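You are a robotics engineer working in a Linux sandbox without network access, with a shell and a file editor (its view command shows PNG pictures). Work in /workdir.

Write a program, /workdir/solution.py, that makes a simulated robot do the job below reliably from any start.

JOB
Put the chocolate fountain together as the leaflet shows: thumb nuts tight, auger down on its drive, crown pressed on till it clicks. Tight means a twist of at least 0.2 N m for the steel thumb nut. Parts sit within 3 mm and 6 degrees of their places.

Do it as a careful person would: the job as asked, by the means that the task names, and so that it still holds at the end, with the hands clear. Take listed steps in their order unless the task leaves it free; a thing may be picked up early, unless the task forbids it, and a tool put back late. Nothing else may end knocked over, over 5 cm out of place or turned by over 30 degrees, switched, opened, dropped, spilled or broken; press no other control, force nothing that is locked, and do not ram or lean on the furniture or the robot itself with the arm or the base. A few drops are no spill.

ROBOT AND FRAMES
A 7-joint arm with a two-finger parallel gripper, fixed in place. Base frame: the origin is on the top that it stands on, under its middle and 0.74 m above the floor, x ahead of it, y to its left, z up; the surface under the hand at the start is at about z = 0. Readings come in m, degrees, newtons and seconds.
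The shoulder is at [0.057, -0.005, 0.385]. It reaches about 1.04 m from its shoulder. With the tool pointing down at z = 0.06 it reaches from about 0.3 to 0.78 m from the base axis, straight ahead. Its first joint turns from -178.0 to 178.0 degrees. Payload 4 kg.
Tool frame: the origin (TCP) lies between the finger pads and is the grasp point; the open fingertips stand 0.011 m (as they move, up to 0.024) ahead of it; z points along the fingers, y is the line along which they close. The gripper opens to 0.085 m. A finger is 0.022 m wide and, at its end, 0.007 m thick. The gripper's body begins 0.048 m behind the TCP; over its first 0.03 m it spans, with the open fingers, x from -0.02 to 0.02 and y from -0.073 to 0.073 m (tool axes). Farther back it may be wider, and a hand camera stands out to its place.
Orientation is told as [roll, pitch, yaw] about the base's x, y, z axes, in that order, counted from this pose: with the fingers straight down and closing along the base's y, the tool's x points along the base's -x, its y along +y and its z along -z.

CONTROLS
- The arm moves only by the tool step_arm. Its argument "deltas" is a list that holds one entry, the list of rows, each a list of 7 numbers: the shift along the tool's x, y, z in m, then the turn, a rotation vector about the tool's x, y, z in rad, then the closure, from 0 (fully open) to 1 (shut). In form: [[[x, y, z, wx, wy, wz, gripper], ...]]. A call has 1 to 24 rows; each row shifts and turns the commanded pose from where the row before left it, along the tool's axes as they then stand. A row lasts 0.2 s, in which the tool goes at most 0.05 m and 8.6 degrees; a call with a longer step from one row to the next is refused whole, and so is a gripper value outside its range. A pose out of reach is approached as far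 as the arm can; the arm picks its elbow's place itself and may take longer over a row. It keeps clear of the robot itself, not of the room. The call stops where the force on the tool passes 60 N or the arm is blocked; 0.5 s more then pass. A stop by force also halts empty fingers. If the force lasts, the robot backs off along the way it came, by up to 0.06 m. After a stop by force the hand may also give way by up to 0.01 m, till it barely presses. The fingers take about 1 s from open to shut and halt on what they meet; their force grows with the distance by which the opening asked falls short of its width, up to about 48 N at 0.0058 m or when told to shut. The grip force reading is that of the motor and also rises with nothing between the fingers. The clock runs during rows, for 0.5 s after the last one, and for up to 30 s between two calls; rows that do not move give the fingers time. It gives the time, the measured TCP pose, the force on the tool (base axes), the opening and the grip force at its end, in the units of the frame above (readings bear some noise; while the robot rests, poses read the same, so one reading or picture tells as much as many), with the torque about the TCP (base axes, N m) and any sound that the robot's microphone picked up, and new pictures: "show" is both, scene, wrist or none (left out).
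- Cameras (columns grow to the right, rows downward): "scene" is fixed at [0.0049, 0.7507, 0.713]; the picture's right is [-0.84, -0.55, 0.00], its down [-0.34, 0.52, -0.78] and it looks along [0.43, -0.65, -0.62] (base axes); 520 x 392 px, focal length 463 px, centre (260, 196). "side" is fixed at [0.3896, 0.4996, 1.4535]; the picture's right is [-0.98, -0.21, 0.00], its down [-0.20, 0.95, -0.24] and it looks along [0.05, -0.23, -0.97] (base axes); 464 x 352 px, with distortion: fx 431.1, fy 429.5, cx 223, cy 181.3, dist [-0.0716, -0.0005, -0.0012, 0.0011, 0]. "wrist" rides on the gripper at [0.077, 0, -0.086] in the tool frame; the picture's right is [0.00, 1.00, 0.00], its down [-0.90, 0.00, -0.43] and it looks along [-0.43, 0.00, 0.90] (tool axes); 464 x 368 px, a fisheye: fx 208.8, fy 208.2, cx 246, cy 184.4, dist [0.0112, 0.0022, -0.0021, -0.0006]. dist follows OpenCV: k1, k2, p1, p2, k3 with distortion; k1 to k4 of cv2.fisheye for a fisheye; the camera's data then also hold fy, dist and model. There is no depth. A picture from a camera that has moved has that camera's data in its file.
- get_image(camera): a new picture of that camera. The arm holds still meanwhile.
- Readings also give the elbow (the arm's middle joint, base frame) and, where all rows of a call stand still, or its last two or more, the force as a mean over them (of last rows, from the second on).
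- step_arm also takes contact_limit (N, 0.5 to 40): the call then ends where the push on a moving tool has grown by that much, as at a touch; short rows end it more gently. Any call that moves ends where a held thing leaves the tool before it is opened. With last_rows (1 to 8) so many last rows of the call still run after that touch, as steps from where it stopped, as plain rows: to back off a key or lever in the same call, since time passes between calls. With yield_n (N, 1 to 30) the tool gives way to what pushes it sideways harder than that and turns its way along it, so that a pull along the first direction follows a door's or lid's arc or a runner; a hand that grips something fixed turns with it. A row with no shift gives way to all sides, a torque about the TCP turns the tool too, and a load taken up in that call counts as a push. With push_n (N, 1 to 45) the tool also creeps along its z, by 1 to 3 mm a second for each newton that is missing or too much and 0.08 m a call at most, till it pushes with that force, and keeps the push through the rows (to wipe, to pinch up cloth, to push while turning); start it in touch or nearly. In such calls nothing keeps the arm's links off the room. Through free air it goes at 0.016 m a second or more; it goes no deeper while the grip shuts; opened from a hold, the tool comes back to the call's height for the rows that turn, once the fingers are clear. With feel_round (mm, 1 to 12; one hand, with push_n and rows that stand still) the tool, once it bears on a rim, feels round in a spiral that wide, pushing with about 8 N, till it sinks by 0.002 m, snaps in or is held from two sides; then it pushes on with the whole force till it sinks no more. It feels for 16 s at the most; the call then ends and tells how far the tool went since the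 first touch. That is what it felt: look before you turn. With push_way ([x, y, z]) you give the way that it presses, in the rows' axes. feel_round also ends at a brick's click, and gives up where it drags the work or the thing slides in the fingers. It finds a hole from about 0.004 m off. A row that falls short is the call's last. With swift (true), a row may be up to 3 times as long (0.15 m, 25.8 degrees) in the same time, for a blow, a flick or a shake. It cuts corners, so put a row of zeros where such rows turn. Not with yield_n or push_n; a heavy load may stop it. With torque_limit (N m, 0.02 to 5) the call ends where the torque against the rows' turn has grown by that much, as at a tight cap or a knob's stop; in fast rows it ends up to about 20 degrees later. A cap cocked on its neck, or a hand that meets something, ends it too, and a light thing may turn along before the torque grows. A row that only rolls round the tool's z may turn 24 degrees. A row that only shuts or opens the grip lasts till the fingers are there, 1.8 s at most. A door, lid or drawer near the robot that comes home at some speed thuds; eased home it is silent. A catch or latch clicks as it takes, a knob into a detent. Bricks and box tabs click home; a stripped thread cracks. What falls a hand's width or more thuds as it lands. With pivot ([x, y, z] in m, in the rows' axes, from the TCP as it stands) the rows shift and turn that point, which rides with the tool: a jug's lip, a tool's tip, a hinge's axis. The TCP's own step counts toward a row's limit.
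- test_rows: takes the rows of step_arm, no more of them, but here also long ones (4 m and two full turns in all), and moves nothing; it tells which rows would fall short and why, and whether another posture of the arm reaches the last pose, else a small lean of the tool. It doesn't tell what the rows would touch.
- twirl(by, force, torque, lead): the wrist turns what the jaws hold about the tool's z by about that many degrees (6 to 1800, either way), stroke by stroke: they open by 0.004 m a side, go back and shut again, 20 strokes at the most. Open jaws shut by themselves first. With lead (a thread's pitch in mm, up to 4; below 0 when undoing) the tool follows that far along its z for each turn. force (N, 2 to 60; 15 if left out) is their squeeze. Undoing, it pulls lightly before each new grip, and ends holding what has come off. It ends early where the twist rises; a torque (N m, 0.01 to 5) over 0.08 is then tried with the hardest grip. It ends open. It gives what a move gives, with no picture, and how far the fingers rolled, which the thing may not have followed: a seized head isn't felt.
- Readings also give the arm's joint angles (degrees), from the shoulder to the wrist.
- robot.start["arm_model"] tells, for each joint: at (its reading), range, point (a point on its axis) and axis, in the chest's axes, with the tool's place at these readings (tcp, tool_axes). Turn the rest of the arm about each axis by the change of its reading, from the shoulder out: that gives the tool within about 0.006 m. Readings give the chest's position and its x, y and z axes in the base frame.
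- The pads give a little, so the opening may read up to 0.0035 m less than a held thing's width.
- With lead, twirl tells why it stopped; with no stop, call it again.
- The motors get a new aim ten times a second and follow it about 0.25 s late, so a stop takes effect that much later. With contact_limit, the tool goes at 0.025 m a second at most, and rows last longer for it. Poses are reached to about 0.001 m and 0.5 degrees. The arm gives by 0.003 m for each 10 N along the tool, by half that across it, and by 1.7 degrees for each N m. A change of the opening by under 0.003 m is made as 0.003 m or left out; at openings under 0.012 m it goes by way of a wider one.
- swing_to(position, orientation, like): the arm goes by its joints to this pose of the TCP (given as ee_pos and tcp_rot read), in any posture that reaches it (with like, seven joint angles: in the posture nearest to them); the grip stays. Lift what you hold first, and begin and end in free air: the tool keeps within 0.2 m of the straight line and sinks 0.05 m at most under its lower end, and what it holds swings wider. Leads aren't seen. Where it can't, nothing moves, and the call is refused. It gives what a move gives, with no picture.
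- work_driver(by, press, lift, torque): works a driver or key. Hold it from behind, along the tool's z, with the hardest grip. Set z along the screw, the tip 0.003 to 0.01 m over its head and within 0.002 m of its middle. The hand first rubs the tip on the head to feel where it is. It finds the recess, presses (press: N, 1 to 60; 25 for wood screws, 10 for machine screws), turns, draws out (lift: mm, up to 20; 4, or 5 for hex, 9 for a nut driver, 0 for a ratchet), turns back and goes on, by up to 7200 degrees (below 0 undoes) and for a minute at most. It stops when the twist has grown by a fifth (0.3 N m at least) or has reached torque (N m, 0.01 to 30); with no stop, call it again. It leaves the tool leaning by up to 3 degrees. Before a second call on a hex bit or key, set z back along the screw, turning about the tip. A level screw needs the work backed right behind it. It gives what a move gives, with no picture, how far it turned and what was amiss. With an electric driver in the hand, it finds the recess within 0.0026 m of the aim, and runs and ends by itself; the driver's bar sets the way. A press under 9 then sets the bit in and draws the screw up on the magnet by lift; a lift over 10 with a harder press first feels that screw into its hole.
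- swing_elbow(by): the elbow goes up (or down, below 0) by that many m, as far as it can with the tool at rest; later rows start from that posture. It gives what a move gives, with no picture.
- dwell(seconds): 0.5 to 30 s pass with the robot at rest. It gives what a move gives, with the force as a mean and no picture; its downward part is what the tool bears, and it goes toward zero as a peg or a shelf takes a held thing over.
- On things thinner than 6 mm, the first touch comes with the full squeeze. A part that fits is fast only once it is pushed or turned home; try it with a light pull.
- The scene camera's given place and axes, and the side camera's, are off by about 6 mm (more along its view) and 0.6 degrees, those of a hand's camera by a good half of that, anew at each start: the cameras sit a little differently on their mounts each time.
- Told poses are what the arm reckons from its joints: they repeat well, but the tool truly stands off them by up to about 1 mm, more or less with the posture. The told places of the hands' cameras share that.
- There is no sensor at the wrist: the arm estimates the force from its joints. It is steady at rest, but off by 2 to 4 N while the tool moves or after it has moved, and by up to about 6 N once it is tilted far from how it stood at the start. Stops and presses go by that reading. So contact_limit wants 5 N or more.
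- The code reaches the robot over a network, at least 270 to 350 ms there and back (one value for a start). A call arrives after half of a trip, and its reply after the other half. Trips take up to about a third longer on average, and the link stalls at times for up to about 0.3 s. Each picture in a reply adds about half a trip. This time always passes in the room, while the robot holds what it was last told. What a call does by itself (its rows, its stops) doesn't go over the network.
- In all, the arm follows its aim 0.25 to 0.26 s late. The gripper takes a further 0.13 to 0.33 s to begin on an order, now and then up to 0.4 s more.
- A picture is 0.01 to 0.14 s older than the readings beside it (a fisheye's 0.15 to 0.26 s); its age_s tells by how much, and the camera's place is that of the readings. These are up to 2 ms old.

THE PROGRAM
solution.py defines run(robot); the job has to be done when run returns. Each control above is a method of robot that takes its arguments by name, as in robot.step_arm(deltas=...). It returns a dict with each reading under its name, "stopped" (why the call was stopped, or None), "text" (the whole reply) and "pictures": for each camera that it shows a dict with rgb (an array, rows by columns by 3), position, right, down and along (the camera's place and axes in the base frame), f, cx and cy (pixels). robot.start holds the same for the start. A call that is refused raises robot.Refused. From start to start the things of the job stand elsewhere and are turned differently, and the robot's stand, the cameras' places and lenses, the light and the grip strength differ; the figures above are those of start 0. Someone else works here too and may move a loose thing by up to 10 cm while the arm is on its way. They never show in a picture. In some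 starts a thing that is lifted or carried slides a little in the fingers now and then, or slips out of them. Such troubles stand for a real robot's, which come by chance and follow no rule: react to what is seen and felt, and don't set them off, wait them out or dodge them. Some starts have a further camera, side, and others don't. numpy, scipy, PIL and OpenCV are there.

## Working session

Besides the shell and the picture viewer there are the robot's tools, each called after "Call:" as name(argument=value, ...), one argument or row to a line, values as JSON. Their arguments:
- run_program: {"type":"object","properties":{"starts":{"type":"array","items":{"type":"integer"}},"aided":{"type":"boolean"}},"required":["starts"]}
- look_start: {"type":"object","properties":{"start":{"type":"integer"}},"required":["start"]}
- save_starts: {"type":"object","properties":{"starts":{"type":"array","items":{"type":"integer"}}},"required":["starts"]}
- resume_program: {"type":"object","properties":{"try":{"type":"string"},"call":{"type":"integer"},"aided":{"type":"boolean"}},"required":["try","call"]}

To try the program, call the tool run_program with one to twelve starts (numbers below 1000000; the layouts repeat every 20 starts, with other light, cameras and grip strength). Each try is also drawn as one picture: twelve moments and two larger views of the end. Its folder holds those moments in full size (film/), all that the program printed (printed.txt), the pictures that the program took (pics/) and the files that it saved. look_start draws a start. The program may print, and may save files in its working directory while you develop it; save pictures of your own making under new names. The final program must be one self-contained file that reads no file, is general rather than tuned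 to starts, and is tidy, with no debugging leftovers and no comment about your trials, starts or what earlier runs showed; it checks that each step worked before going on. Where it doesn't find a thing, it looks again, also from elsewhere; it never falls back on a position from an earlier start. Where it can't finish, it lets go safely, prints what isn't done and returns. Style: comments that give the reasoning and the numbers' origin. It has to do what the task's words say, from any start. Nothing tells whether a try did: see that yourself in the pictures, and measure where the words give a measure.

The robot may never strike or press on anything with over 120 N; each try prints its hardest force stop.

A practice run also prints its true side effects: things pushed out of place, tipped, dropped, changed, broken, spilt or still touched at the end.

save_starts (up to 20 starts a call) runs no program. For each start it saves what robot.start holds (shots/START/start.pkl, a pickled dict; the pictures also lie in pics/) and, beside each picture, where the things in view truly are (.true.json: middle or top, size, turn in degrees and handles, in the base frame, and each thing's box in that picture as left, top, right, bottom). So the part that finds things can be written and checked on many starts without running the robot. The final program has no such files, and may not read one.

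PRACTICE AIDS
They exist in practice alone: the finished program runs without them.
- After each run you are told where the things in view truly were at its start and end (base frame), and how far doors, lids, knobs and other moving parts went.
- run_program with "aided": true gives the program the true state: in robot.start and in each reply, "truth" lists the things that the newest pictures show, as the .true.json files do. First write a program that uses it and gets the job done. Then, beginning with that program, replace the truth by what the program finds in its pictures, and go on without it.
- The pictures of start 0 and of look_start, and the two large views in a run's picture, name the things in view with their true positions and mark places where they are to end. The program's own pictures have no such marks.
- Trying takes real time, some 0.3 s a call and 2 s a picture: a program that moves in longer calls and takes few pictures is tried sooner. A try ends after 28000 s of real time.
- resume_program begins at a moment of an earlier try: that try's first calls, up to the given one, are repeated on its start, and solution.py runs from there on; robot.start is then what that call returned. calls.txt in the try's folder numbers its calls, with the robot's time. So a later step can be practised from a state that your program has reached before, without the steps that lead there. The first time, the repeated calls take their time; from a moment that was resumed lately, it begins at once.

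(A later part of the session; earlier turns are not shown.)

```bash
cd /workdir && ls && wc -l src/*.py dev/*.py
```

```text
__pycache__
build.sh
dev
pics
runs
shots
solution.py
src
start0
tr.py
v
    81 src/a_head.py
   168 src/b_kin.py
   182 src/c_arm.py
   272 src/d_view.py
    44 src/e_parts.py
   205 src/f_bench.py
   398 src/g_job.py
    22 dev/c1.py
     1 dev/chk.py
   576 dev/cur.py
    25 dev/e1.py
    20 dev/e2.py
    23 dev/e3.py
    22 dev/e4.py
    24 dev/e5.py
    23 dev/e6.py
    42 dev/e7.py
    18 dev/hook.py
   164 dev/j1.py
   137 dev/lib0.py
    10 dev/m1.py
    14 dev/m2.py
     7 dev/mont.py
    15 dev/r.py
    20 dev/rl.py
    15 dev/show.py
    15 dev/t1.py
    21 dev/t10.py
    12 dev/t11.py
    28 dev/t2.py
    21 dev/t2b.py
    29 dev/t3.py
    36 dev/t4.py
    11 dev/t5.py
    24 dev/t6.py
    30 dev/t7.py
    21 dev/t8.py
    17 dev/t9.py
    26 dev/vis.py
    26 dev/vx.py
  2845 total
```

```bash
cd /workdir && cat src/a_head.py src/b_kin.py src/c_arm.py
```

```text
"""Put the chocolate fountain together in the leaflet's order.

Seal on the drive, column on the studs, two thumb nuts, auger, large tier, sleeve, middle
tier, sleeve, small tier, crown.  Every part is found with the hand camera just before it is
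gripped and measured again in the hand beside its place.  Lengths are in m, angles in degrees.
"""
import itertools
from collections import namedtuple
from functools import cached_property

import cv2
import numpy as np
from scipy.ndimage import maximum_filter
from scipy.optimize import least_squares
from scipy.spatial.transform import Rotation

UP = np.array([0.0, 0.0, 1.0])
UPRIGHT = np.eye(3)
BOARD_TOP = 0.02


class Trouble(Exception):
    """A step did not work; it may be tried again."""


class Lost(Trouble):
    """The part has left the fingers."""


# ---------------------------------------------------------------------------- geometry

def rot_z(deg):
    c, s = np.cos(np.radians(deg)), np.sin(np.radians(deg))
    return np.array([[c, -s, 0], [s, c, 0], [0, 0, 1]])


def rot_y(deg):
    c, s = np.cos(np.radians(deg)), np.sin(np.radians(deg))
    return np.array([[c, 0, s], [0, 1, 0], [-s, 0, c]])


def rot_of(vector):
    return Rotation.from_rotvec(vector).as_matrix()


def turn_of(matrix):
    return Rotation.from_matrix(matrix).as_rotvec()


def heading(deg):
    return rot_z(deg)[:, 0]


def bearing(v):
    return float(np.degrees(np.arctan2(v[1], v[0])))


def wrap(deg, period=360):
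    return (deg + period / 2) % period - period / 2


def at(p, z):
    return np.array([p[0], p[1], z])


def apart(a, b):
    """Level distance of two points."""
    return float(np.hypot(a[0] - b[0], a[1] - b[1]))


FINGERS_DOWN = np.diag([-1.0, 1.0, -1.0])


def hand_axes(side, lean):
    """Tool axes with the camera on the bearing `side` and the jaws closing level.

    lean > 0 tips the hand toward the camera's side, lean < 0 brings the camera on top.
    """
    return rot_z(side + 180) @ FINGERS_DOWN @ rot_y(-lean)


# ---------------------------------------------------------------------------- the arm's shape

# Shoulder, link lengths and the links' side offsets: arm_model with all joints turned to zero.
SHOULDER = np.array([0.06, 0.0, 0.3848])
UPPER_ARM, FOREARM, WRIST_TO_TCP = 0.4208, 0.3143, 0.3095
JOINT_LOW = np.array([-175, -126, -175, 2, -175, -117, -175])
JOINT_HIGH = np.array([175, 126, 175, 145, 175, 117, 175])
HALF_TURN = np.diag([-1.0, -1.0, 1.0])
CAMERA_IN_HAND = np.array([0.077, 0.0, -0.086])
WIDEST = 0.085


def forward(q):
    """TCP, tool axes, elbow and wrist at the joint angles q."""
    upper = rot_z(q[0]) @ rot_y(q[1])
    rolled = upper @ rot_z(-q[2])
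    elbow = SHOULDER + upper @ [0, -0.0118, UPPER_ARM] + rolled @ [0, 0.0128, 0]
    fore = rolled @ rot_y(q[3])
    wrist = elbow + FOREARM * fore[:, 2]
    axes = fore @ rot_z(-q[4]) @ rot_y(q[5]) @ rot_z(-q[6]) @ HALF_TURN
    return wrist + WRIST_TO_TCP * axes[:, 2], axes, elbow, wrist


def inverse(p, axes, swivel, flip):
    """Joint angles for a pose (side offsets neglected), or None if it is out of reach.

    swivel turns the elbow away from its highest place; flip (+-1) is the wrist bend's sign.
    """
    reach = p - WRIST_TO_TCP * axes[:, 2] - SHOULDER
    d = np.linalg.norm(reach)
    bend = (d * d - UPPER_ARM ** 2 - FOREARM ** 2) / (2 * UPPER_ARM * FOREARM)
    if abs(bend) >= 1:
        return None
    u = reach / d
    top = (UP - u * u[2]) / np.hypot(u[0], u[1])
    across = np.array([u[1], -u[0], 0]) / np.hypot(u[0], u[1])
    out = top * np.cos(np.radians(swivel)) + across * np.sin(np.radians(swivel))
    along = (d * d + UPPER_ARM ** 2 - FOREARM ** 2) / (2 * d)
    elbow = along * u + np.sqrt(UPPER_ARM ** 2 - along ** 2) * out
    sign = 1 if elbow[:2] @ reach[:2] > 0 else -1
    q1, q2 = bearing(sign * elbow), sign * np.degrees(np.arccos(elbow[2] / UPPER_ARM))
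    upper = rot_z(q1) @ rot_y(q2)
    q3, q4 = -bearing(upper.T @ (reach - elbow)), np.degrees(np.arccos(bend))
    m = (upper @ rot_z(-q3) @ rot_y(q4)).T @ axes @ HALF_TURN
    q6 = flip * np.degrees(np.arccos(np.clip(m[2, 2], -1, 1)))
    return np.array([q1, q2, q3, q4, -bearing(flip * m[:, 2]), q6,
                     -bearing([-flip * m[2, 0], flip * m[2, 1]])])


def follow(q, p, axes):
    """The joint angles next to q that reach a nearby pose, as the arm's own rows find them."""
    q = np.array(q, float)
    for _ in range(40):
        p0, axes0 = forward(q)[:2]
        error = np.r_[p - p0, 0.3 * turn_of(axes @ axes0.T)]
        size = np.linalg.norm(error)
        if size < 3e-4:
            return q
        columns = []
        for step in np.eye(7) * 0.01:
            p1, axes1 = forward(q + step)[:2]
            m = axes1 @ axes0.T
            columns.append(np.r_[p1 - p0, 0.3 * m[2, 1], 0.3 * m[0, 2], 0.3 * m[1, 0]] / 0.01)
        jac = np.array(columns).T
        change = jac.T @ np.linalg.solve(jac @ jac.T + 1e-8 * np.eye(6),
                                         error * min(1, 0.03 / size))
        q = np.clip(q + change, JOINT_LOW + 1, JOINT_HIGH - 1)
    return None


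def joint_margin(q):
    """Degrees to the nearest joint stop; the elbow, which needs fewer, counts thrice."""
    room = np.minimum(q - JOINT_LOW, JOINT_HIGH - q)
    room[3] = min(3 * (JOINT_HIGH[3] - q[3]), q[3] - 10)
    return room.min()


def fingertip(opening):
    """How far the tips stand ahead of the TCP: 0.011 open, 0.024 shut, on a 0.057 link."""
    return 0.024 - 0.0573 + np.sqrt(0.0573 ** 2 - (opening / 2 - 0.006) ** 2)


def beads(a, b, radius):
    """Balls (x, y, z, radius) that fill the rod from a to b."""
    count = int(np.linalg.norm(np.subtract(b, a)) / max(radius, 0.006)) + 2
    return np.c_[np.linspace(a, b, count), np.full(count, radius)]


def hand_balls(opening):
    """The gripper as balls in the tool frame, after its outline in the scene camera."""
    h, t = opening / 2, fingertip(opening)
    rods = []
    for sx, sy in itertools.product((-1, 1), repeat=2):
        for x, (y0, z0), (y1, z1), radius in (
                (0.008, (h + 0.003, t - 0.003), (h + 0.003, t - 0.035), 0.003),   # pad
                (0.004, (h + 0.008, t - 0.012), (h + 0.008, t - 0.040), 0.004),   # its back
                (0.008, (h + 0.007, t - 0.044), (h + 0.027, t - 0.050), 0.006),   # knuckle
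                (0.007, (h + 0.027, t - 0.050), (0.064, -0.080), 0.007),          # outer link
                (0.014, (h + 0.007, t - 0.050), (0.013, -0.080), 0.006),          # inner link
                (0.011, (0.0, -0.054), (0.015, -0.054), 0.006),                   # palm
                (0.011, (0.015, -0.054), (0.038, -0.088), 0.006)):
            rods.append(beads((sx * x, sy * y0, z0), (sx * x, sy * y1, z1), radius))
    for y in (-0.014, 0, 0.014):                                  # the box opposite the camera
        rods.append(beads((-0.054, y, -0.090), (-0.054, y, -0.122), 0.004))
        rods.append(beads((-0.054, y, -0.090), (-0.036, y, -0.090), 0.004))
    rods.append([[*(0.028 * heading(a) - 0.114 * UP), 0.01] for a in range(0, 360, 30)])
    rods.append(beads((0, 0, -0.135), (0, 0, -0.21), 0.040))      # body
    rods.append(beads((0, 0, -0.24), (0, 0, -0.31), 0.050))       # wrist
    rods.append(beads((0.04, 0, -0.128), (0.07, 0, -0.11), 0.008))
    rods.append([[0.084, 0, -0.103, 0.021]])                      # hand camera
    rods.append(beads((0.064, -0.03, -0.16), (0.064, 0.03, -0.16), 0.022))
    return np.vstack(rods)


def placed(balls, p, axes):
    return np.c_[p + balls[:, :3] @ axes.T, balls[:, 3]]


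def link_balls(q):
    _, _, elbow, wrist = forward(q)
    return np.vstack([beads((SHOULDER + elbow) / 2, elbow, 0.055), beads(elbow, wrist, 0.05)])


class Room:
    """What the arm must keep clear of: upright rings, the table, the wall and the leaflet."""

    def __init__(self):
        # A ring is (x, y, inner radius, outer radius, bottom, top).  The robot's stand is a
        # plate 0.22 x 0.35 with a pole on one corner, and the arm's own foot.  The pole counts
        # twice as thick as it is, since swing_to keeps the links that far from it.
        self.rings = {'stand': [(0.01, y, 0, 0.115, 0, 0.105) for y in (-0.04, 0.03, 0.1)]
                      + [(0.09, y, 0, 0.04, 0, 0.105) for y in (-0.11, -0.04, 0.04, 0.11, 0.18)]
                      + [(-0.06, 0.17, 0, 0.068, 0, 2.0), (0.06, 0, 0, 0.06, 0, 0.44)]}
        self.blocks = {}    # convex bodies: rows (normal, offset), the normals pointing out

    def clearance(self, balls, skip=()):
        p, radius = balls[:, :3], balls[:, 3]
        rings = np.array([r for name, own in self.rings.items() if name not in skip for r in own])
        rho = np.hypot(p[:, :1] - rings[:, 0], p[:, 1:2] - rings[:, 1])
        level = np.maximum(np.maximum(rings[:, 2] - rho, rho - rings[:, 3]), 0)
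        upright = np.maximum(np.maximum(rings[:, 4] - p[:, 2:], p[:, 2:] - rings[:, 5]), 0)
        gap = np.hypot(level, upright).min(axis=1)
        if 'table' not in skip:
            gap = np.minimum(gap, p[:, 2])
        for name, faces in self.blocks.items():
            if name not in skip:
                gap = np.minimum(gap, (p @ faces[:, :3].T - faces[:, 3]).max(axis=1))
        return float((gap - radius).min())

    def postures(self, poses):
        """(cost, joint angles per pose) for every posture that follows the poses freely."""
        found = []
        for swivel, flip in itertools.product((0, 15, -15, 30, -30), (1, -1)):
            qs = [inverse(p, axes, swivel, flip) for p, axes in poses]
            if any(q is None for q in qs):
                break
            margin = min(joint_margin(q) for q in qs)
            jump = max([np.abs(a - b).max() for a, b in zip(qs, qs[1:])], default=0)
            if margin < 7 or jump > 75:
                continue
            if min(self.clearance(link_balls(q)) for q in (qs[0], qs[-1])) < 0.03:
                continue
            # A nearly straight wrist makes small turns of the tool into large ones of joints.
            straight = max(0, 20 - min(abs(q[5]) for q in qs))
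            found.append((0.6 * abs(swivel) + 2 * max(0, 30 - margin) + 3 * straight, qs))
        return found


# ---------------------------------------------------------------------------- moving

def travel_cost(q_from, q_to):
    change = np.abs(q_to - q_from)
    return 0.3 * change.max() + 0.08 * change.sum()


class Arm:
    """The robot's controls, with the commanded pose kept track of."""

    def __init__(self, robot, room):
        self.robot, self.room = robot, room
        self.sounds = []
        self.read(robot.start)
        self.aim = (self.p, self.axes)
        self.opening = WIDEST       # as asked of the jaws
        self.load = None            # balls of the held part, in the tool frame

    def read(self, reply):
        self.reply = reply
        self.p = np.array(reply['ee_pos'])
        self.axes = (Rotation.from_euler('xyz', reply['tcp_rot'], degrees=True).as_matrix()
                     @ FINGERS_DOWN)
        self.q = np.array(reply['joint angles'])
        self.gap = reply['finger_gap']
        self.force, self.torque = np.array(reply['ft_force']), np.array(reply['ft_torque'])
        self.sounds += [line for line in reply['text'].split('\n') if line.startswith('heard')]
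        return reply['stopped']

    def judge(self, stopped, expected=False):
        """Turn a stop that was not asked for into an exception."""
        if stopped and 'left the tool' in stopped:
            self.load = None
            raise Lost('the part slipped out of the fingers')
        if stopped and not expected:
            raise Trouble(stopped)

    def rows(self, poses, step, turn):
        """Rows through the poses, and the aim after each row.

        The robot takes rows to four decimals, so each row makes up for the rounding before it.
        A pose may carry a new opening as its third entry.
        """
        p, axes = self.aim
        rows, aims = [], []
        for goal, goal_axes, *opening in poses:
            self.opening = opening[0] if opening else self.opening
            closure = round(float(np.clip(1 - self.opening / WIDEST, 0, 1)), 4)
            p0, axes0, spin = p, axes, turn_of(axes.T @ goal_axes)
            count = int(max(np.linalg.norm(goal - p) / step,
                            np.degrees(np.linalg.norm(spin)) / turn)) + 1
            for share in np.arange(1, count + 1) / count:
                shift = np.round(axes.T @ (p0 + share * (goal - p0) - p), 4)
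                twist = np.round(turn_of(axes.T @ axes0 @ rot_of(share * spin)), 4)
                if opening and np.abs(shift).max() <= 1e-4 and np.abs(twist).max() <= 2e-4:
                    shift, twist = np.zeros(3), np.zeros(3)     # a still row waits for the jaws
                p, axes = p + axes @ shift, axes @ rot_of(twist)
                rows.append([*map(float, shift), *map(float, twist), closure])
                aims.append((p, axes))
        return rows, aims

    def move(self, *poses, step=0.035, turn=8.4, **options):
        """Go through the poses in straight lines; true if a limit that was asked for ended it."""
        rows, aims = self.rows(poses, step, turn)
        for first in range(0, len(rows), 24):
            start = self.aim[0]
            stopped = self.read(self.robot.step_arm(deltas=[rows[first:first + 24]], **options))
            self.aim = aims[first:first + 24][-1]
            if stopped and "row's line" in stopped and 'contact_limit' in options:
                way = (self.aim[0] - start) / np.linalg.norm(self.aim[0] - start)
                self.aim = (start + way * (way @ (self.p - start)), self.aim[1])
            elif stopped or 'push_n' in options:
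                self.aim = (self.p, self.axes)
            if stopped and 'left the tool' in stopped and self.load is None:
                return self.move(poses[-1], step=step, turn=turn, **options)    # nothing was carried
            if stopped:
                self.judge(stopped, expected='asked' in stopped or 'push_n' in options)
                return True
        return False

    def settle(self, pose):
        """Go to a pose in free air, and make up for what the reading then still lacks."""
        self.move(pose, step=0.015)
        for _ in range(2):
            if (np.linalg.norm(self.p - pose[0]) > 0.0003
                    or np.linalg.norm(turn_of(self.axes.T @ pose[1])) > np.radians(0.15)):
                self.aim = (self.p, self.axes)
                self.move(pose)

    def press(self, force):
        """Push straight down with a force for a second and a half."""
        self.move(*[(*self.aim, self.opening)] * 8, push_n=force,
                  push_way=(-UP @ self.aim[1]).tolist())

    def shift(self, by, **options):
        return self.move((self.aim[0] + by, self.aim[1]), **options)

    def jaws(self, opening):
        self.move((*self.aim, opening))

    def rest(self, seconds=0.5):
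        self.judge(self.read(self.robot.dwell(seconds=seconds)))

    def balls(self):
        hand = hand_balls(min(self.gap, WIDEST))
        return hand if self.load is None else np.vstack([hand, self.load])

    def swing(self, q, pose=None):
        """Go by the joints to q, halving the way where swing_to finds it too crooked."""
        p, axes = pose or forward(q)[:2]
        orientation = Rotation.from_matrix(axes @ FINGERS_DOWN).as_euler('xyz', degrees=True)
        way = np.array([forward(s)[0] for s in np.linspace(self.q, q, 9)])
        crooked = (np.linalg.norm(way - np.linspace(way[0], way[-1], 9), axis=1).max() > 0.14
                   or way[:, 2].min() < min(way[0, 2], way[-1, 2]) - 0.035)
        if not crooked:
            try:
                stopped = self.read(self.robot.swing_to(
                    position=p.tolist(), orientation=orientation.tolist(), like=q.tolist()))
            except self.robot.Refused:
                if np.abs(q - self.q).max() < 20:   # plain rows pick the elbow's place freely
                    self.move((p, axes))
                    return
            else:
                self.aim = (self.p, self.axes) if stopped else (p, axes)
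                self.judge(stopped)
                return
        self.swing((self.q + q) / 2)
        self.swing(q, pose)

    def way_is_free(self, q_from, q_to, margin):
        balls = self.balls()
        count = int(np.abs(q_to - q_from).sum() / 8) + 3
        for q in np.linspace(q_from, q_to, count):
            body = np.vstack([placed(balls, *forward(q)[:2]), link_balls(q)])
            if self.room.clearance(body) < margin:
                return False
        return True

    def travel(self, pose, q):
        """Go to a pose in the posture q: up as far as the way needs, across, and down."""
        lifts = (0, 0.03, 0.06, 0.1, 0.15, 0.21, 0.28)
        starts = {h: follow(self.q, self.aim[0] + h * UP, self.aim[1]) for h in lifts}
        ends = {h: follow(q, pose[0] + h * UP, pose[1]) for h in lifts}
        # The margin covers what is not known exactly: places of things, and the swing's path.
        for margin in (0.025, 0.012):
            for a, b in sorted(itertools.product(lifts, lifts), key=lambda h: max(h) + sum(h)):
                if starts[a] is None or ends[b] is None:
                    continue
                if self.way_is_free(starts[a], ends[b], margin):
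                    if a:
                        self.shift(a * UP)
                    self.swing(ends[b], (pose[0] + b * UP, pose[1]))
                    if b:
                        self.move(pose)
                    return
        raise Trouble('found no free way for the arm')

    def choose(self, options, q_from=None):
        """The cheapest of options (cost, poses, anything) that the arm can follow.

        Returns (cost, joint angles per pose, poses, anything), or None.
        """
        q_from = self.q if q_from is None else q_from
        best = None
        for own, poses, rest in sorted(options, key=lambda option: option[0]):
            if best and own > best[0]:
                break
            for cost, qs in self.room.postures(poses):
                cost += own + travel_cost(q_from, qs[0])
                if not best or cost < best[0]:
                    best = (cost, qs, poses, rest)
        return best

    def go_to_best(self, options):
        """Travel to the first pose of the cheapest option; returns its poses and extras."""
        best = self.choose(options)
        if not best:
            raise Trouble('out of the arm\'s reach')
        self.travel(best[2][0], best[1][0])
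        return best[2], best[3]
```

```bash
cd /workdir && cat src/d_view.py src/e_parts.py src/f_bench.py
```

```text
# ---------------------------------------------------------------------------- pictures

def blurred(image, sigma):
    return cv2.GaussianBlur(image, (0, 0), sigma)


def sample(image, uv):
    """The image's values at a two-dimensional array of pixel places."""
    return cv2.remap(image, uv.astype(np.float32), None, cv2.INTER_LINEAR)


def edge_tensor(image, sigma, reach, floor):
    """Per pixel the products of the slopes (xx, xy, yy), summed over the colours.

    They are scaled by the strongest edge within `reach` pixels, so that a faint edge on dull
    steel counts nearly as much as a glint.  `floor` is the slope of the picture's grain.
    """
    smooth = blurred(image, sigma)
    gx, gy = (cv2.Sobel(smooth, cv2.CV_32F, *order, scale=1 / 8) for order in ((1, 0), (0, 1)))
    tensor = np.dstack([(a * b).mean(axis=2) for a, b in ((gx, gx), (gx, gy), (gy, gy))])
    strongest = cv2.dilate(tensor[..., 0] + tensor[..., 2], np.ones((2 * reach + 1,) * 2))
    return tensor / (blurred(strongest, reach / 2) + floor ** 2)[..., None]


class View:
    """A picture of the hand camera, and where it was taken from."""

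    def __init__(self, picture, p, axes, opening, mount):
        self.rgb = picture['rgb'].astype(np.float32)
        self.told = (np.array(picture['position']),
                     np.array([picture[name] for name in ('right', 'down', 'along')]))
        self.focal = np.array([picture['f'], picture['fy']])
        self.centre = np.array([picture['cx'], picture['cy']])
        self.lens = [*picture['dist'][::-1], 1]
        self.hand = placed(hand_balls(opening), p, axes)
        self.hand = self.hand[(self.hand[:, :3] - p) @ axes[:, 2] > -0.085]
        self.tensors = {}
        self.set_mount(mount)

    def set_mount(self, mount):
        """mount: how the camera's true place and turn differ from the told ones, in its axes."""
        position, basis = self.told
        self.origin, self.basis = position + mount[:3] @ basis, rot_of(mount[3:]).T @ basis

    def pixels(self, points):
        own = (points - self.origin) @ self.basis.T
        off = np.hypot(own[..., 0], own[..., 1]) + 1e-12
        angle = np.arctan2(off, own[..., 2])
        scale = angle * np.polyval(self.lens, angle * angle) / off
        return own[..., :2] * scale[..., None] * self.focal + self.centre

    def sights(self, uv):
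        """The lines of sight through pixels."""
        flat = (uv - self.centre) / self.focal
        bent = np.linalg.norm(flat, axis=-1, keepdims=True) + 1e-12
        angle = bent / np.polyval(self.lens, bent * bent)
        angle = bent / np.polyval(self.lens, angle * angle)
        return np.concatenate([flat / bent * np.sin(angle), np.cos(angle)], -1) @ self.basis

    @cached_property
    def in_lens(self):
        """1 inside the fisheye's image circle, which ends 63 degrees off its axis."""
        mask = np.zeros(self.rgb.shape[:2], np.float32)
        cv2.circle(mask, tuple(map(int, self.centre)), int(1.1 * self.focal[0]), 1, -1)
        mask[:2], mask[-2:], mask[:, :2], mask[:, -2:] = 0, 0, 0, 0
        return mask

    @cached_property
    def open_view(self):
        """1 where the picture shows the room and not the hand."""
        mask = self.in_lens.copy()
        for ball, uv in zip(self.hand, self.pixels(self.hand[:, :3])):
            size = self.focal[0] * (ball[3] + 0.002) / np.linalg.norm(ball[:3] - self.origin)
            cv2.circle(mask, tuple(map(int, uv)), int(size) + 1, 0, -1)
        return mask

    def edges(self, blur):
        """The edge tensor at twice the picture's size, so that it can be read between pixels.

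        With a blur (pixels) it serves a search in steps, and the hand's own edges are left out.
        """
        if blur not in self.tensors:
            large = cv2.resize(self.rgb, None, fx=2, fy=2, interpolation=cv2.INTER_CUBIC)
            tensor = edge_tensor(large, 1.4 if blur else 1.0, 3, 1.5)
            if blur:
                room = cv2.resize(self.open_view, None, fx=2, fy=2)
                tensor = blurred(tensor * room[..., None], 2 * blur)
            self.tensors[blur] = tensor
        return self.tensors[blur]

    def shows(self, points):
        """For each point whether it is in the picture and not behind the hand."""
        sight = points - self.origin
        far = np.linalg.norm(sight, axis=1, keepdims=True)
        offsets = self.hand[:, :3] - self.origin
        along = np.minimum(sight / far @ offsets.T, far)
        miss = (offsets ** 2).sum(axis=1) - 2 * along * (sight / far @ offsets.T) + along ** 2
        hidden = (miss < (self.hand[:, 3] + 0.0005) ** 2).any(axis=1)
        return (sample(self.in_lens, self.pixels(points)[None])[0] > 0.9) & ~hidden

    def hues(self, grid):
        """The shares of red, green and blue at a two-dimensional array of points."""
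        rgb = sample(self.rgb, self.pixels(grid)) + 10      # so that black comes out grey
        return rgb / rgb.sum(axis=-1, keepdims=True)

    def edge_match(self, points, tangents, blur=0):
        """0 to 1 for each point of a drawn edge: how well the picture has an edge along it."""
        uv = self.pixels(points)
        way = self.pixels(points + 1e-4 * tangents) - uv
        x, y = way[..., 0], way[..., 1]
        t = sample(self.edges(blur), 2 * uv + 0.5)
        across = (t[..., 0] * y * y - 2 * t[..., 1] * x * y + t[..., 2] * x * x) / (x * x + y * y)
        # An edge that crosses the drawn one speaks against it.
        return np.maximum(2 * across - t[..., 0] - t[..., 2], -0.1)


# ---------------------------------------------------------------------------- fitting shapes

Pose = namedtuple('Pose', 'foot axes score')


def circle(radius, z, x=0.0):
    """A level circle as rows (point, tangent)."""
    a = np.linspace(0, 2 * np.pi, int(np.clip(2600 * radius, 20, 90)), endpoint=False)
    c, s = np.cos(a), np.sin(a)
    return np.c_[x + radius * c, radius * s, z + 0 * a, -s, c, 0 * a]


def line(a, b):
    way = np.subtract(b, a)
    count = min(int(np.linalg.norm(way) / 0.002) + 2, 24)
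    return np.c_[np.linspace(a, b, count), np.tile(way / np.linalg.norm(way), (count, 1))]


class Shape:
    """The edges that a thing shows, about the middle of its foot.  Sizes are given in mm.

    circles: (radius, z) or (radius, z, x).  rods, of which the two flanks show: (radius, bottom,
    top, x).  body, which hides edges and is in the arm's way: rings (inner, outer, bottom, top).
    """

    def __init__(self, circles, body=(), rods=(), lines=()):
        self.body, self.rods = np.array(body) / 1000, np.array(rods) / 1000
        self.edges = np.vstack([circle(*np.divide(c, 1000)) for c in circles]
                               + [line(*ends) for ends in np.array(lines) / 1000])
        self.radius = max([ring[1] for ring in self.body], default=0)

    def wire(self, eye):
        """The edges in sight from a point of the thing's own frame."""
        wire = [self.edges]
        for radius, bottom, top, x in self.rods:
            to_eye = eye - [x, 0, 0]
            off = np.degrees(np.arccos(radius / max(np.hypot(*to_eye[:2]), radius)))
            for side in (off, -off) if off else ():
                flank = [x, 0, 0] + radius * heading(bearing(to_eye) + side)
                wire.append(line(at(flank, bottom), at(flank, top)))
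        wire = np.vstack(wire)
        sight = eye - wire[:, :3]
        sight /= np.linalg.norm(sight, axis=1, keepdims=True)
        way = wire[:, None, :3] + np.geomspace(0.001, 0.2, 40)[:, None] * sight[:, None]
        rho, z = np.hypot(way[..., 0], way[..., 1]), way[..., 2]
        hidden = np.zeros(rho.shape, bool)
        for inner, outer, bottom, top in self.body:
            hidden |= (rho > inner + 1e-4) & (rho < outer - 1e-4) & (z > bottom) & (z < top)
        hidden[0] = False       # never none at all
        return wire[~hidden.any(axis=1)]


def fit(views, shape, foot, axes, spread):
    """The pose near the given one that lays a shape's edges best on those in the pictures.

    spread: how far off it may be, along its own x, y, z in mm and about them in degrees.
    The score runs from 0 to 1; it is lowered where little of the thing is in sight.
    """
    wires = [shape.wire((view.origin - foot) @ axes) for view in views]
    seen = [wire[view.shows(foot + wire[:, :3] @ axes.T)] for view, wire in zip(views, wires)]
    if not any(map(len, seen)):
        return Pose(foot, axes, 0.0)
    count = max(sum(map(len, seen)), 0.6 * max(map(len, wires)))
    spread = np.r_[np.divide(spread[:3], 1000), np.radians(spread[3:])]
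    middle = np.vstack(seen)[:, :3].mean(axis=0) * UP      # turns about it shift the edges least

    def poses(changes):
        turned = axes @ rot_of(changes[:, 3:])
        return foot + (changes[:, :3] + middle) @ axes.T - turned @ middle, turned

    def scores(changes):
        feet, turned = poses(changes)
        turned = turned.transpose(0, 2, 1)
        return sum(view.edge_match(feet[:, None] + own[:, :3] @ turned, own[:, 3:] @ turned).sum(1)
                   for view, own in zip(views, seen) if len(own)) / count

    # A cloud of poses is drawn together round its best ones; unlike a descent it gets past the
    # side peaks that the reflections in the steel make.
    rng = np.random.default_rng(0)
    cloud = rng.normal(size=(900, 6))
    for shrink in 0.3 * 0.68 ** np.arange(10):
        value = scores(cloud * spread) - 0.004 * (cloud[:, spread > 0] ** 2).sum(axis=1)
        best = cloud[np.argsort(-value)[:16]]
        parent, other, one, two = rng.integers(16, size=(4, 240))
        cloud = np.vstack([best, best[np.minimum(parent, other)] + 0.4 * (best[one] - best[two])
                           + shrink * rng.normal(size=(240, 6))])
    feet, turned = poses(best[:1] * spread)
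    return Pose(feet[0], turned[0], float(scores(best[:1] * spread)[0]))


def rough_scores(views, shape, feet, axes=UPRIGHT):
    """Scores of a shape at many places close to each other; what is out of sight counts 0."""
    total = np.zeros(len(feet))
    for view in views:
        wire = shape.wire((view.origin - feet.mean(axis=0)) @ axes)
        wire = wire[::len(wire) // 70 + 1]
        total += view.edge_match(feet[:, None] + wire[:, :3] @ axes.T, wire[:, 3:] @ axes.T,
                                 blur=0.6).mean(axis=1)
    return total


def search(views, shape, centre, reach, floor):
    """Likely places for the foot of a round, upright shape, the best first.

    floor gives for level places the height at which it would stand, or nan where it cannot be.
    """
    step = 0.007 * min(np.linalg.norm(view.origin - centre) for view in views)    # 1.5 pixels
    ticks = np.arange(-reach, reach, step)
    grid = np.dstack(np.meshgrid(centre[0] + ticks, centre[1] + ticks, 0.0, indexing='ij'))
    grid[..., 2] = floor(grid[..., :2])
    scores = np.zeros(grid.shape[:2])
    for i, j in itertools.product(range(0, len(ticks), 24), repeat=2):
        tile, free = scores[i:i + 24, j:j + 24], np.isfinite(grid[i:i + 24, j:j + 24, 2])
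        if free.any():
            tile[free] = rough_scores(views, shape, grid[i:i + 24, j:j + 24][free])
    peaks = (scores == maximum_filter(scores, 7)) & (scores > 0.4 * scores.max())
    return grid[peaks][np.argsort(-scores[peaks])]


def best_turn(views, shape, foot):
    """The axes at which a shape that is the same after half a turn fits best."""
    return max((rot_z(yaw) for yaw in range(0, 180, 2)),
               key=lambda axes: rough_scores(views, shape, foot[None], axes)[0])


def green_board(view):
    """Middle, axes and half sizes of the green board that the small parts lie on, or None."""
    ticks = np.arange(-0.7, 0.7, 0.004)
    grid = np.dstack(np.meshgrid(view.origin[0] + ticks, view.origin[1] + ticks, BOARD_TOP))
    # Green makes up 0.38 of the board's colour, and no more than 0.34 of anything near it.
    green = (view.hues(grid)[..., 1] > 0.358) & (sample(view.open_view, view.pixels(grid)) > 0.9)
    green = cv2.morphologyEx(green.astype(np.uint8), cv2.MORPH_OPEN, np.ones((3, 3)))
    count, labels, stats, _ = cv2.connectedComponentsWithStats(green)
    if count < 2 or stats[1:, cv2.CC_STAT_AREA].max() * 0.004 ** 2 < 0.03:
        return None
    inside = grid[labels == 1 + stats[1:, cv2.CC_STAT_AREA].argmax()]
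    middle, sizes, yaw = cv2.minAreaRect(inside[:, :2].astype(np.float32))
    return at(middle, BOARD_TOP), rot_z(yaw), np.array(sizes) / 2


def printed_points(first, second):
    """Places of the corners of print and the like, from two pictures taken a few cm apart."""
    greys = [cv2.cvtColor(v.rgb, cv2.COLOR_RGB2GRAY).astype(np.uint8) for v in (first, second)]
    room = cv2.erode(first.open_view, np.ones((13, 13))).astype(np.uint8)
    here = cv2.goodFeaturesToTrack(greys[0], 1500, 0.004, 4, mask=room)
    there = cv2.calcOpticalFlowPyrLK(*greys, here, None, winSize=(13, 13))[0]
    back = cv2.calcOpticalFlowPyrLK(*greys[::-1], there, None, winSize=(13, 13))[0]
    same = np.linalg.norm(back - here, axis=2)[:, 0] < 0.5
    a, b = first.sights(here[same, 0]), second.sights(there[same, 0])
    across = np.cross(a, b)
    far = ((np.cross(second.origin - first.origin, b) * across).sum(axis=1)
           / ((across ** 2).sum(axis=1) + 1e-12))
    points = first.origin + far[:, None] * a
    return points[np.linalg.norm(second.pixels(points) - there[same, 0], axis=1) < 0.7]


# ---------------------------------------------------------------------------- the fountain

STUD = 52       # mm from the bowl's middle to each stud, and from the column's to each hole


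def tier_shape(rim):
    return Shape([(19.8, 42), (22.4, 42), (19.8, 24.5), (rim - 0.5, 3)],
                 [(19.8, 22.4, 24.5, 42), (20, rim / 2 + 12, 0, 22), (20, rim - 4, 0, 8),
                  (20, rim, 0, 3)])


COLUMN_FOOT = [((a * x0, y0, 3), (a * x1, y1, 3)) for a in (1, -1)
               for x0, y0, x1, y1 in ((24, 12, 64, 12), (24, -12, 64, -12), (66, -10, 66, 10))]
SHAPES = {
    'bowl': Shape([(104, 93.5), (98.8, 92), (89.5, 67)], [(98.8, 104, 0, 92), (0, 100, 0, 60)]),
    'studs': Shape([(r, z, x) for r, z in ((7.5, 72), (3, 93)) for x in (STUD, -STUD)],
                   rods=[(*rod, x) for rod in ((7.5, 60, 72), (3, 74, 93)) for x in (STUD, -STUD)]),
    'seal': Shape([(12.8, 8), (6.5, 7.5), (12.8, 0), (6.5, 0)], [(6.5, 12.8, 0, 7.5)]),
    'column': Shape([(17.3, 170), (19, 170), (4, 3, STUD), (4, 3, -STUD)],
                    [(17.3, 19, 0, 170), (0, 23, 42, 47)], [(19, 55, 165, 0)], COLUMN_FOOT),
    'tube': Shape([(17.3, 170), (19, 170)], [(17.3, 19, 0, 170)], [(19, 55, 165, 0)]),
    'nut': Shape([(13.2, 15), (4.4, 15)], [(4.4, 13.2, 0, 15)]),
    'auger': Shape([(6, 200), (14.3, 33)], [(0, 13.8, 33, 160), (0, 6, 0, 200)],
                   [(6, 170, 200, 0), (14, 36, 150, 0)]),
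    'large': tier_shape(70),
    'middle': tier_shape(56),
    'small': tier_shape(43.5),
    'sleeve': Shape([(23, 23), (19.8, 23), (22.8, 0), (19.8, 0)], [(19.8, 22.8, 0, 23)]),
    'crown': Shape([(28.5, 28), (27, 28), (21, 13), (12, 12.5)], [(27, 28.5, 20, 28),
                                                                  (19, 22, 0, 12)]),
}
TIERS = ('large', 'middle', 'small')
TRAY_TOP = 0.004
# Scores above which a search takes a thing as found; shiny steel scores lower than dull faces.
SURE = {'bowl': 0.28, 'seal': 0.38, 'column': 0.26, 'nut': 0.42, 'auger': 0.26, 'large': 0.28,
        'middle': 0.28, 'small': 0.26, 'sleeve': 0.32, 'crown': 0.26}


def is_red(views, pose):
    """Whether there is red where the seal's top face would be: red's share is 0.5 there."""
    ring = pose.foot + circle(0.0097, 0.008)[None, :, :3] @ pose.axes.T
    return max(np.median(view.hues(ring)[..., 0]) for view in views) > 0.44


# ---------------------------------------------------------------------------- finding things

def kind(name):
    return name.split()[0]


def view_pose(target, distance, side, lean):
    """The hand's pose that has the target in the picture's upper half, clear of the fingers."""
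    axes = hand_axes(side, lean)
    sight = axes @ rot_y(-17.5) @ UP        # 8 degrees above the camera's axis
    return target - distance * sight - axes @ CAMERA_IN_HAND, axes


class Bench:
    """Where the things are, as far as the hand camera has told."""

    def __init__(self, arm):
        self.arm, self.room = arm, arm.room
        self.mount = np.zeros(6)
        self.things = {}
        self.board = None

    def look(self):
        arm = self.arm
        picture = arm.robot.get_image(camera='wrist')['pictures']['wrist']
        return View(picture, arm.p, arm.axes, min(arm.gap, WIDEST), self.mount)

    def look_at(self, target, distance, turn=0, lean=-10, aside=0.0):
        """A picture of a place, as near to the wanted viewpoint as the arm gets.

        turn: where the camera is to be, counted from the robot's side of the target.
        aside: how far the target is to lie off the picture's middle.
        """
        options, hand = [], self.arm.balls()
        for more, swerve, tip in itertools.product((0, 0.04, 0.1, 0.18), (0, 20, -20, 45, -45, 90),
                                                   (0, -12, 12, -25, 25)):
            side = bearing(-target) + turn + swerve
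            pose = view_pose(target + aside * heading(side + 90), distance + more, side, lean + tip)
            if self.room.clearance(placed(hand, *pose)) > 0.026:
                options.append((1500 * more + abs(swerve) + 2 * abs(tip), [pose], None))
        self.arm.go_to_best(options)
        return self.look()

    def note(self, name, pose):
        self.things[name] = pose
        x, y, z = pose.foot
        self.room.rings[name] = [(x, y, inner, outer, z + bottom, z + top)
                                 for inner, outer, bottom, top in SHAPES[kind(name)].body]
        if name == 'column':
            self.room.rings[name] += [(*(pose.foot + s * pose.axes[:, 0])[:2], 0, 0.015, z, z + 0.003)
                                      for s in (-0.055, -0.032, 0.032, 0.055)]

    def forget(self, name):
        self.things.pop(name, None)
        self.room.rings.pop(name, None)

    def note_board(self, view):
        self.board = green_board(view) or self.board
        if self.board:
            middle, axes, half = self.board
            faces = [[*(s * axes[:, i]), s * axes[:, i] @ middle + half[i]]
                     for i in (0, 1) for s in (1, -1)]
            self.room.blocks['board'] = np.array(faces + [[*UP, BOARD_TOP]])

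    def on_board(self, xy):
        middle, axes, half = self.board
        return (np.abs((xy[..., :2] - middle[:2]) @ axes[:2, :2]) < half).all(axis=-1)

    def floor(self, name, xy):
        """Height of a part's foot at level places; nan where other things are or it cannot stand."""
        on_board = self.on_board(xy)
        z = np.where(on_board, BOARD_TOP, TRAY_TOP if name in TIERS else 0)
        if name == 'auger':                 # it stands only in its hole in the board
            z = np.where(on_board, 0.004, np.nan)
        for other, pose in self.things.items():
            if other != name:
                room = SHAPES[kind(other)].radius + 0.7 * SHAPES[kind(name)].radius
                z[np.linalg.norm(xy - pose.foot[:2], axis=-1) < room] = np.nan
        return z

    def find(self, name, views, centre, reach):
        """Look for an upright thing round a place and note it; true if it is there."""
        shape, found = SHAPES[kind(name)], []
        rough = SHAPES['tube'] if name == 'column' else shape
        for foot in search(views, rough, centre, reach, lambda xy: self.floor(name, xy))[:8]:
            if name == 'column':
                pose = fit(views, shape, foot, best_turn(views, shape, foot), (3, 3, 0, 0, 0, 2))
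            else:
                pose = fit(views, shape, foot, UPRIGHT, (2, 2, 0, 0, 0, 0))
            if pose.score > SURE[kind(name)] and is_red(views, pose) == (name == 'seal'):
                found.append(pose)
        if found:
            self.note(name, max(found, key=lambda pose: pose.score))
        return bool(found)

    def calibrate(self, views, names, spread):
        """Find the camera's true place on the hand from small round parts seen from many sides."""
        sightings = []
        marks = np.array([self.things[name].foot + 0.012 * UP for name in names])
        for view, (index, name) in itertools.product(views, enumerate(names)):
            pose = fit([view], SHAPES[kind(name)], self.things[name].foot, UPRIGHT,
                       (spread, spread, 0, 0, 0, 0))
            if pose.score > SURE[kind(name)]:
                sightings.append((view, index, view.pixels(pose.foot + 0.012 * UP)))

        def misses(x):
            for view in views:
                view.set_mount(x[:6])
            moved = marks + np.c_[x[6:].reshape(-1, 2), np.zeros(len(marks))]
            pixels = np.ravel([view.pixels(moved[index]) - uv for view, index, uv in sightings])
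            # Sightings scatter by 0.25 pixels; the mount is told to be good to 4 mm, 0.35 degrees.
            return np.r_[pixels / 0.25, x[:3] / 0.004, x[3:6] / np.radians(0.35), x[6:] / 0.05]

        start = np.r_[self.mount, np.zeros(2 * len(marks))]
        x = least_squares(misses, start, loss='soft_l1', x_scale=0.001).x
        misses(x)
        self.mount = x[:6]
        for name, shift in zip(names, x[6:].reshape(-1, 2)):
            self.note(name, self.things[name]._replace(foot=self.things[name].foot + at(shift, 0)))

    def note_leaflet(self, points):
        """Mark whatever stands high and is none of the fountain's parts: that is the leaflet."""
        points = points[(points[:, 2] > 0.04) & (points[:, 2] < 0.32) & ~self.on_board(points)
                        & (np.hypot(points[:, 0], points[:, 1]) > 0.22)]
        for name, pose in self.things.items():
            off = np.linalg.norm(points[:, :2] - pose.foot[:2], axis=1)
            points = points[off > SHAPES[kind(name)].radius + 0.04]
        company = (np.linalg.norm(points[:, None] - points, axis=2) < 0.04).sum(axis=1)
        posts = {tuple(p[:2] // 0.03): p for p in sorted(points[company > 4], key=lambda p: p[2])}
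        self.room.rings['leaflet'] = [(x, y, 0, 0.03, 0, z + 0.02) for x, y, z in posts.values()]

    def survey(self):
        """Find everything from above, where the hand cannot meet anything."""
        arm = self.arm
        self.room.blocks['unknown'] = np.array([[*UP, 0.27]])       # the leaflet is the tallest
        arm.shift(max(0.42 - arm.p[2], 0.01) * UP)
        # The stand may face the table or look along it to the right: either way, half left is free.
        views = []
        for direction in (45, 20, 70):
            views.append(self.look_at(0.5 * heading(direction), 0.6, lean=-5))
            self.note_board(views[-1])
            if self.board and self.find('bowl', views[-1:], self.board[0], 0.6):
                break
        else:
            raise Trouble('the base and the board of parts are not in sight')
        views.append(self.look_at(self.board[0], 0.42))
        self.note_board(views[-1])
        middle, bowl = self.board[0], self.things['bowl'].foot
        marks = [name for name in ('seal', 'sleeve 1', 'sleeve 2')
                 if self.find(name, views[-1:], middle, 0.22)]
        views.append(self.look_at(middle, 0.42, turn=-100))
        # The tiers and the leaflet lie beyond the base: two pairs of pictures look that way.
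        back, beyond = heading(bearing(middle - bowl)), []
        for ahead, lean in ((0.2, 0), (0.45, 20)):
            target = bowl - ahead * back
            beyond.append(self.look_at(target, 0.62, wrap(bearing(back) - bearing(-target)), lean))
            arm.shift(0.035 * back)
            beyond.append(self.look())
        self.calibrate(views + beyond[:2], marks, 4)
        for name in ('seal', 'sleeve 1', 'sleeve 2', 'column', 'auger', 'crown', 'nut 1', 'nut 2'):
            if name not in self.things:
                self.find(name, views[-2:], middle, 0.22)
        for name in TIERS:
            self.find(name, beyond[::2], bowl - 0.3 * back, 0.33)
        self.note_leaflet(np.vstack([printed_points(*beyond[:2]), printed_points(*beyond[2:])]))
        self.high_views = views

    def look_closely(self):
        """Calibrate the camera from near by, then measure the base and its studs."""
        names = [name for name in self.things if kind(name) in ('seal', 'sleeve', 'nut')]
        middle = np.mean([self.things[name].foot for name in names], axis=0) + 0.012 * UP
        # Opposite sides tell the camera's sideways offset; shifts tell its distance and roll.
        views = [self.look_at(middle, 0.21, turn, lean, aside) for turn, lean, aside in
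                 ((-80, 10, 0.09), (-80, 10, -0.09), (80, -15, -0.09), (80, -15, 0.09))]
        self.calibrate(self.high_views + views, names, 2)
        self.measure_bowl()

    def measure_bowl(self):
        foot = self.things['bowl'].foot
        views = [self.look_at(at(foot, 0.075), 0.2, turn, -17) for turn in (50, -50)]
        bowl = fit(views, SHAPES['bowl'], foot, UPRIGHT, (4, 4, 0, 0, 0, 0))
        studs = fit(views, SHAPES['studs'], bowl.foot, best_turn(views, SHAPES['studs'], bowl.foot),
                    (0.3, 0.3, 0, 0, 0, 2))
        self.note('bowl', Pose(bowl.foot, studs.axes, studs.score))

    def still_there(self, name, view):
        """Measure a standing part afresh in a close picture; false if it is not where it was."""
        old = self.things[name]
        pose = fit([view], SHAPES[kind(name)], old.foot, old.axes,
                   (3, 3, 0, 0, 0, 2 * (name == 'column')))
        if pose.score < 0.8 * SURE[kind(name)]:
            return False
        self.note(name, pose)
        return True

    def find_again(self, name, near):
        """Look for a part round a place, then farther off, each time from two sides."""
        self.forget(name)
        for distance, reach, turns in ((0.33, 0.14, (0, 70)), (0.45, 0.3, (-70, 30))):
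            views = [self.look_at(at(near, 0.02), distance, turn) for turn in turns]
            if self.find(name, views, near, reach):
                return
        raise Trouble('it is not to be found standing upright')
```

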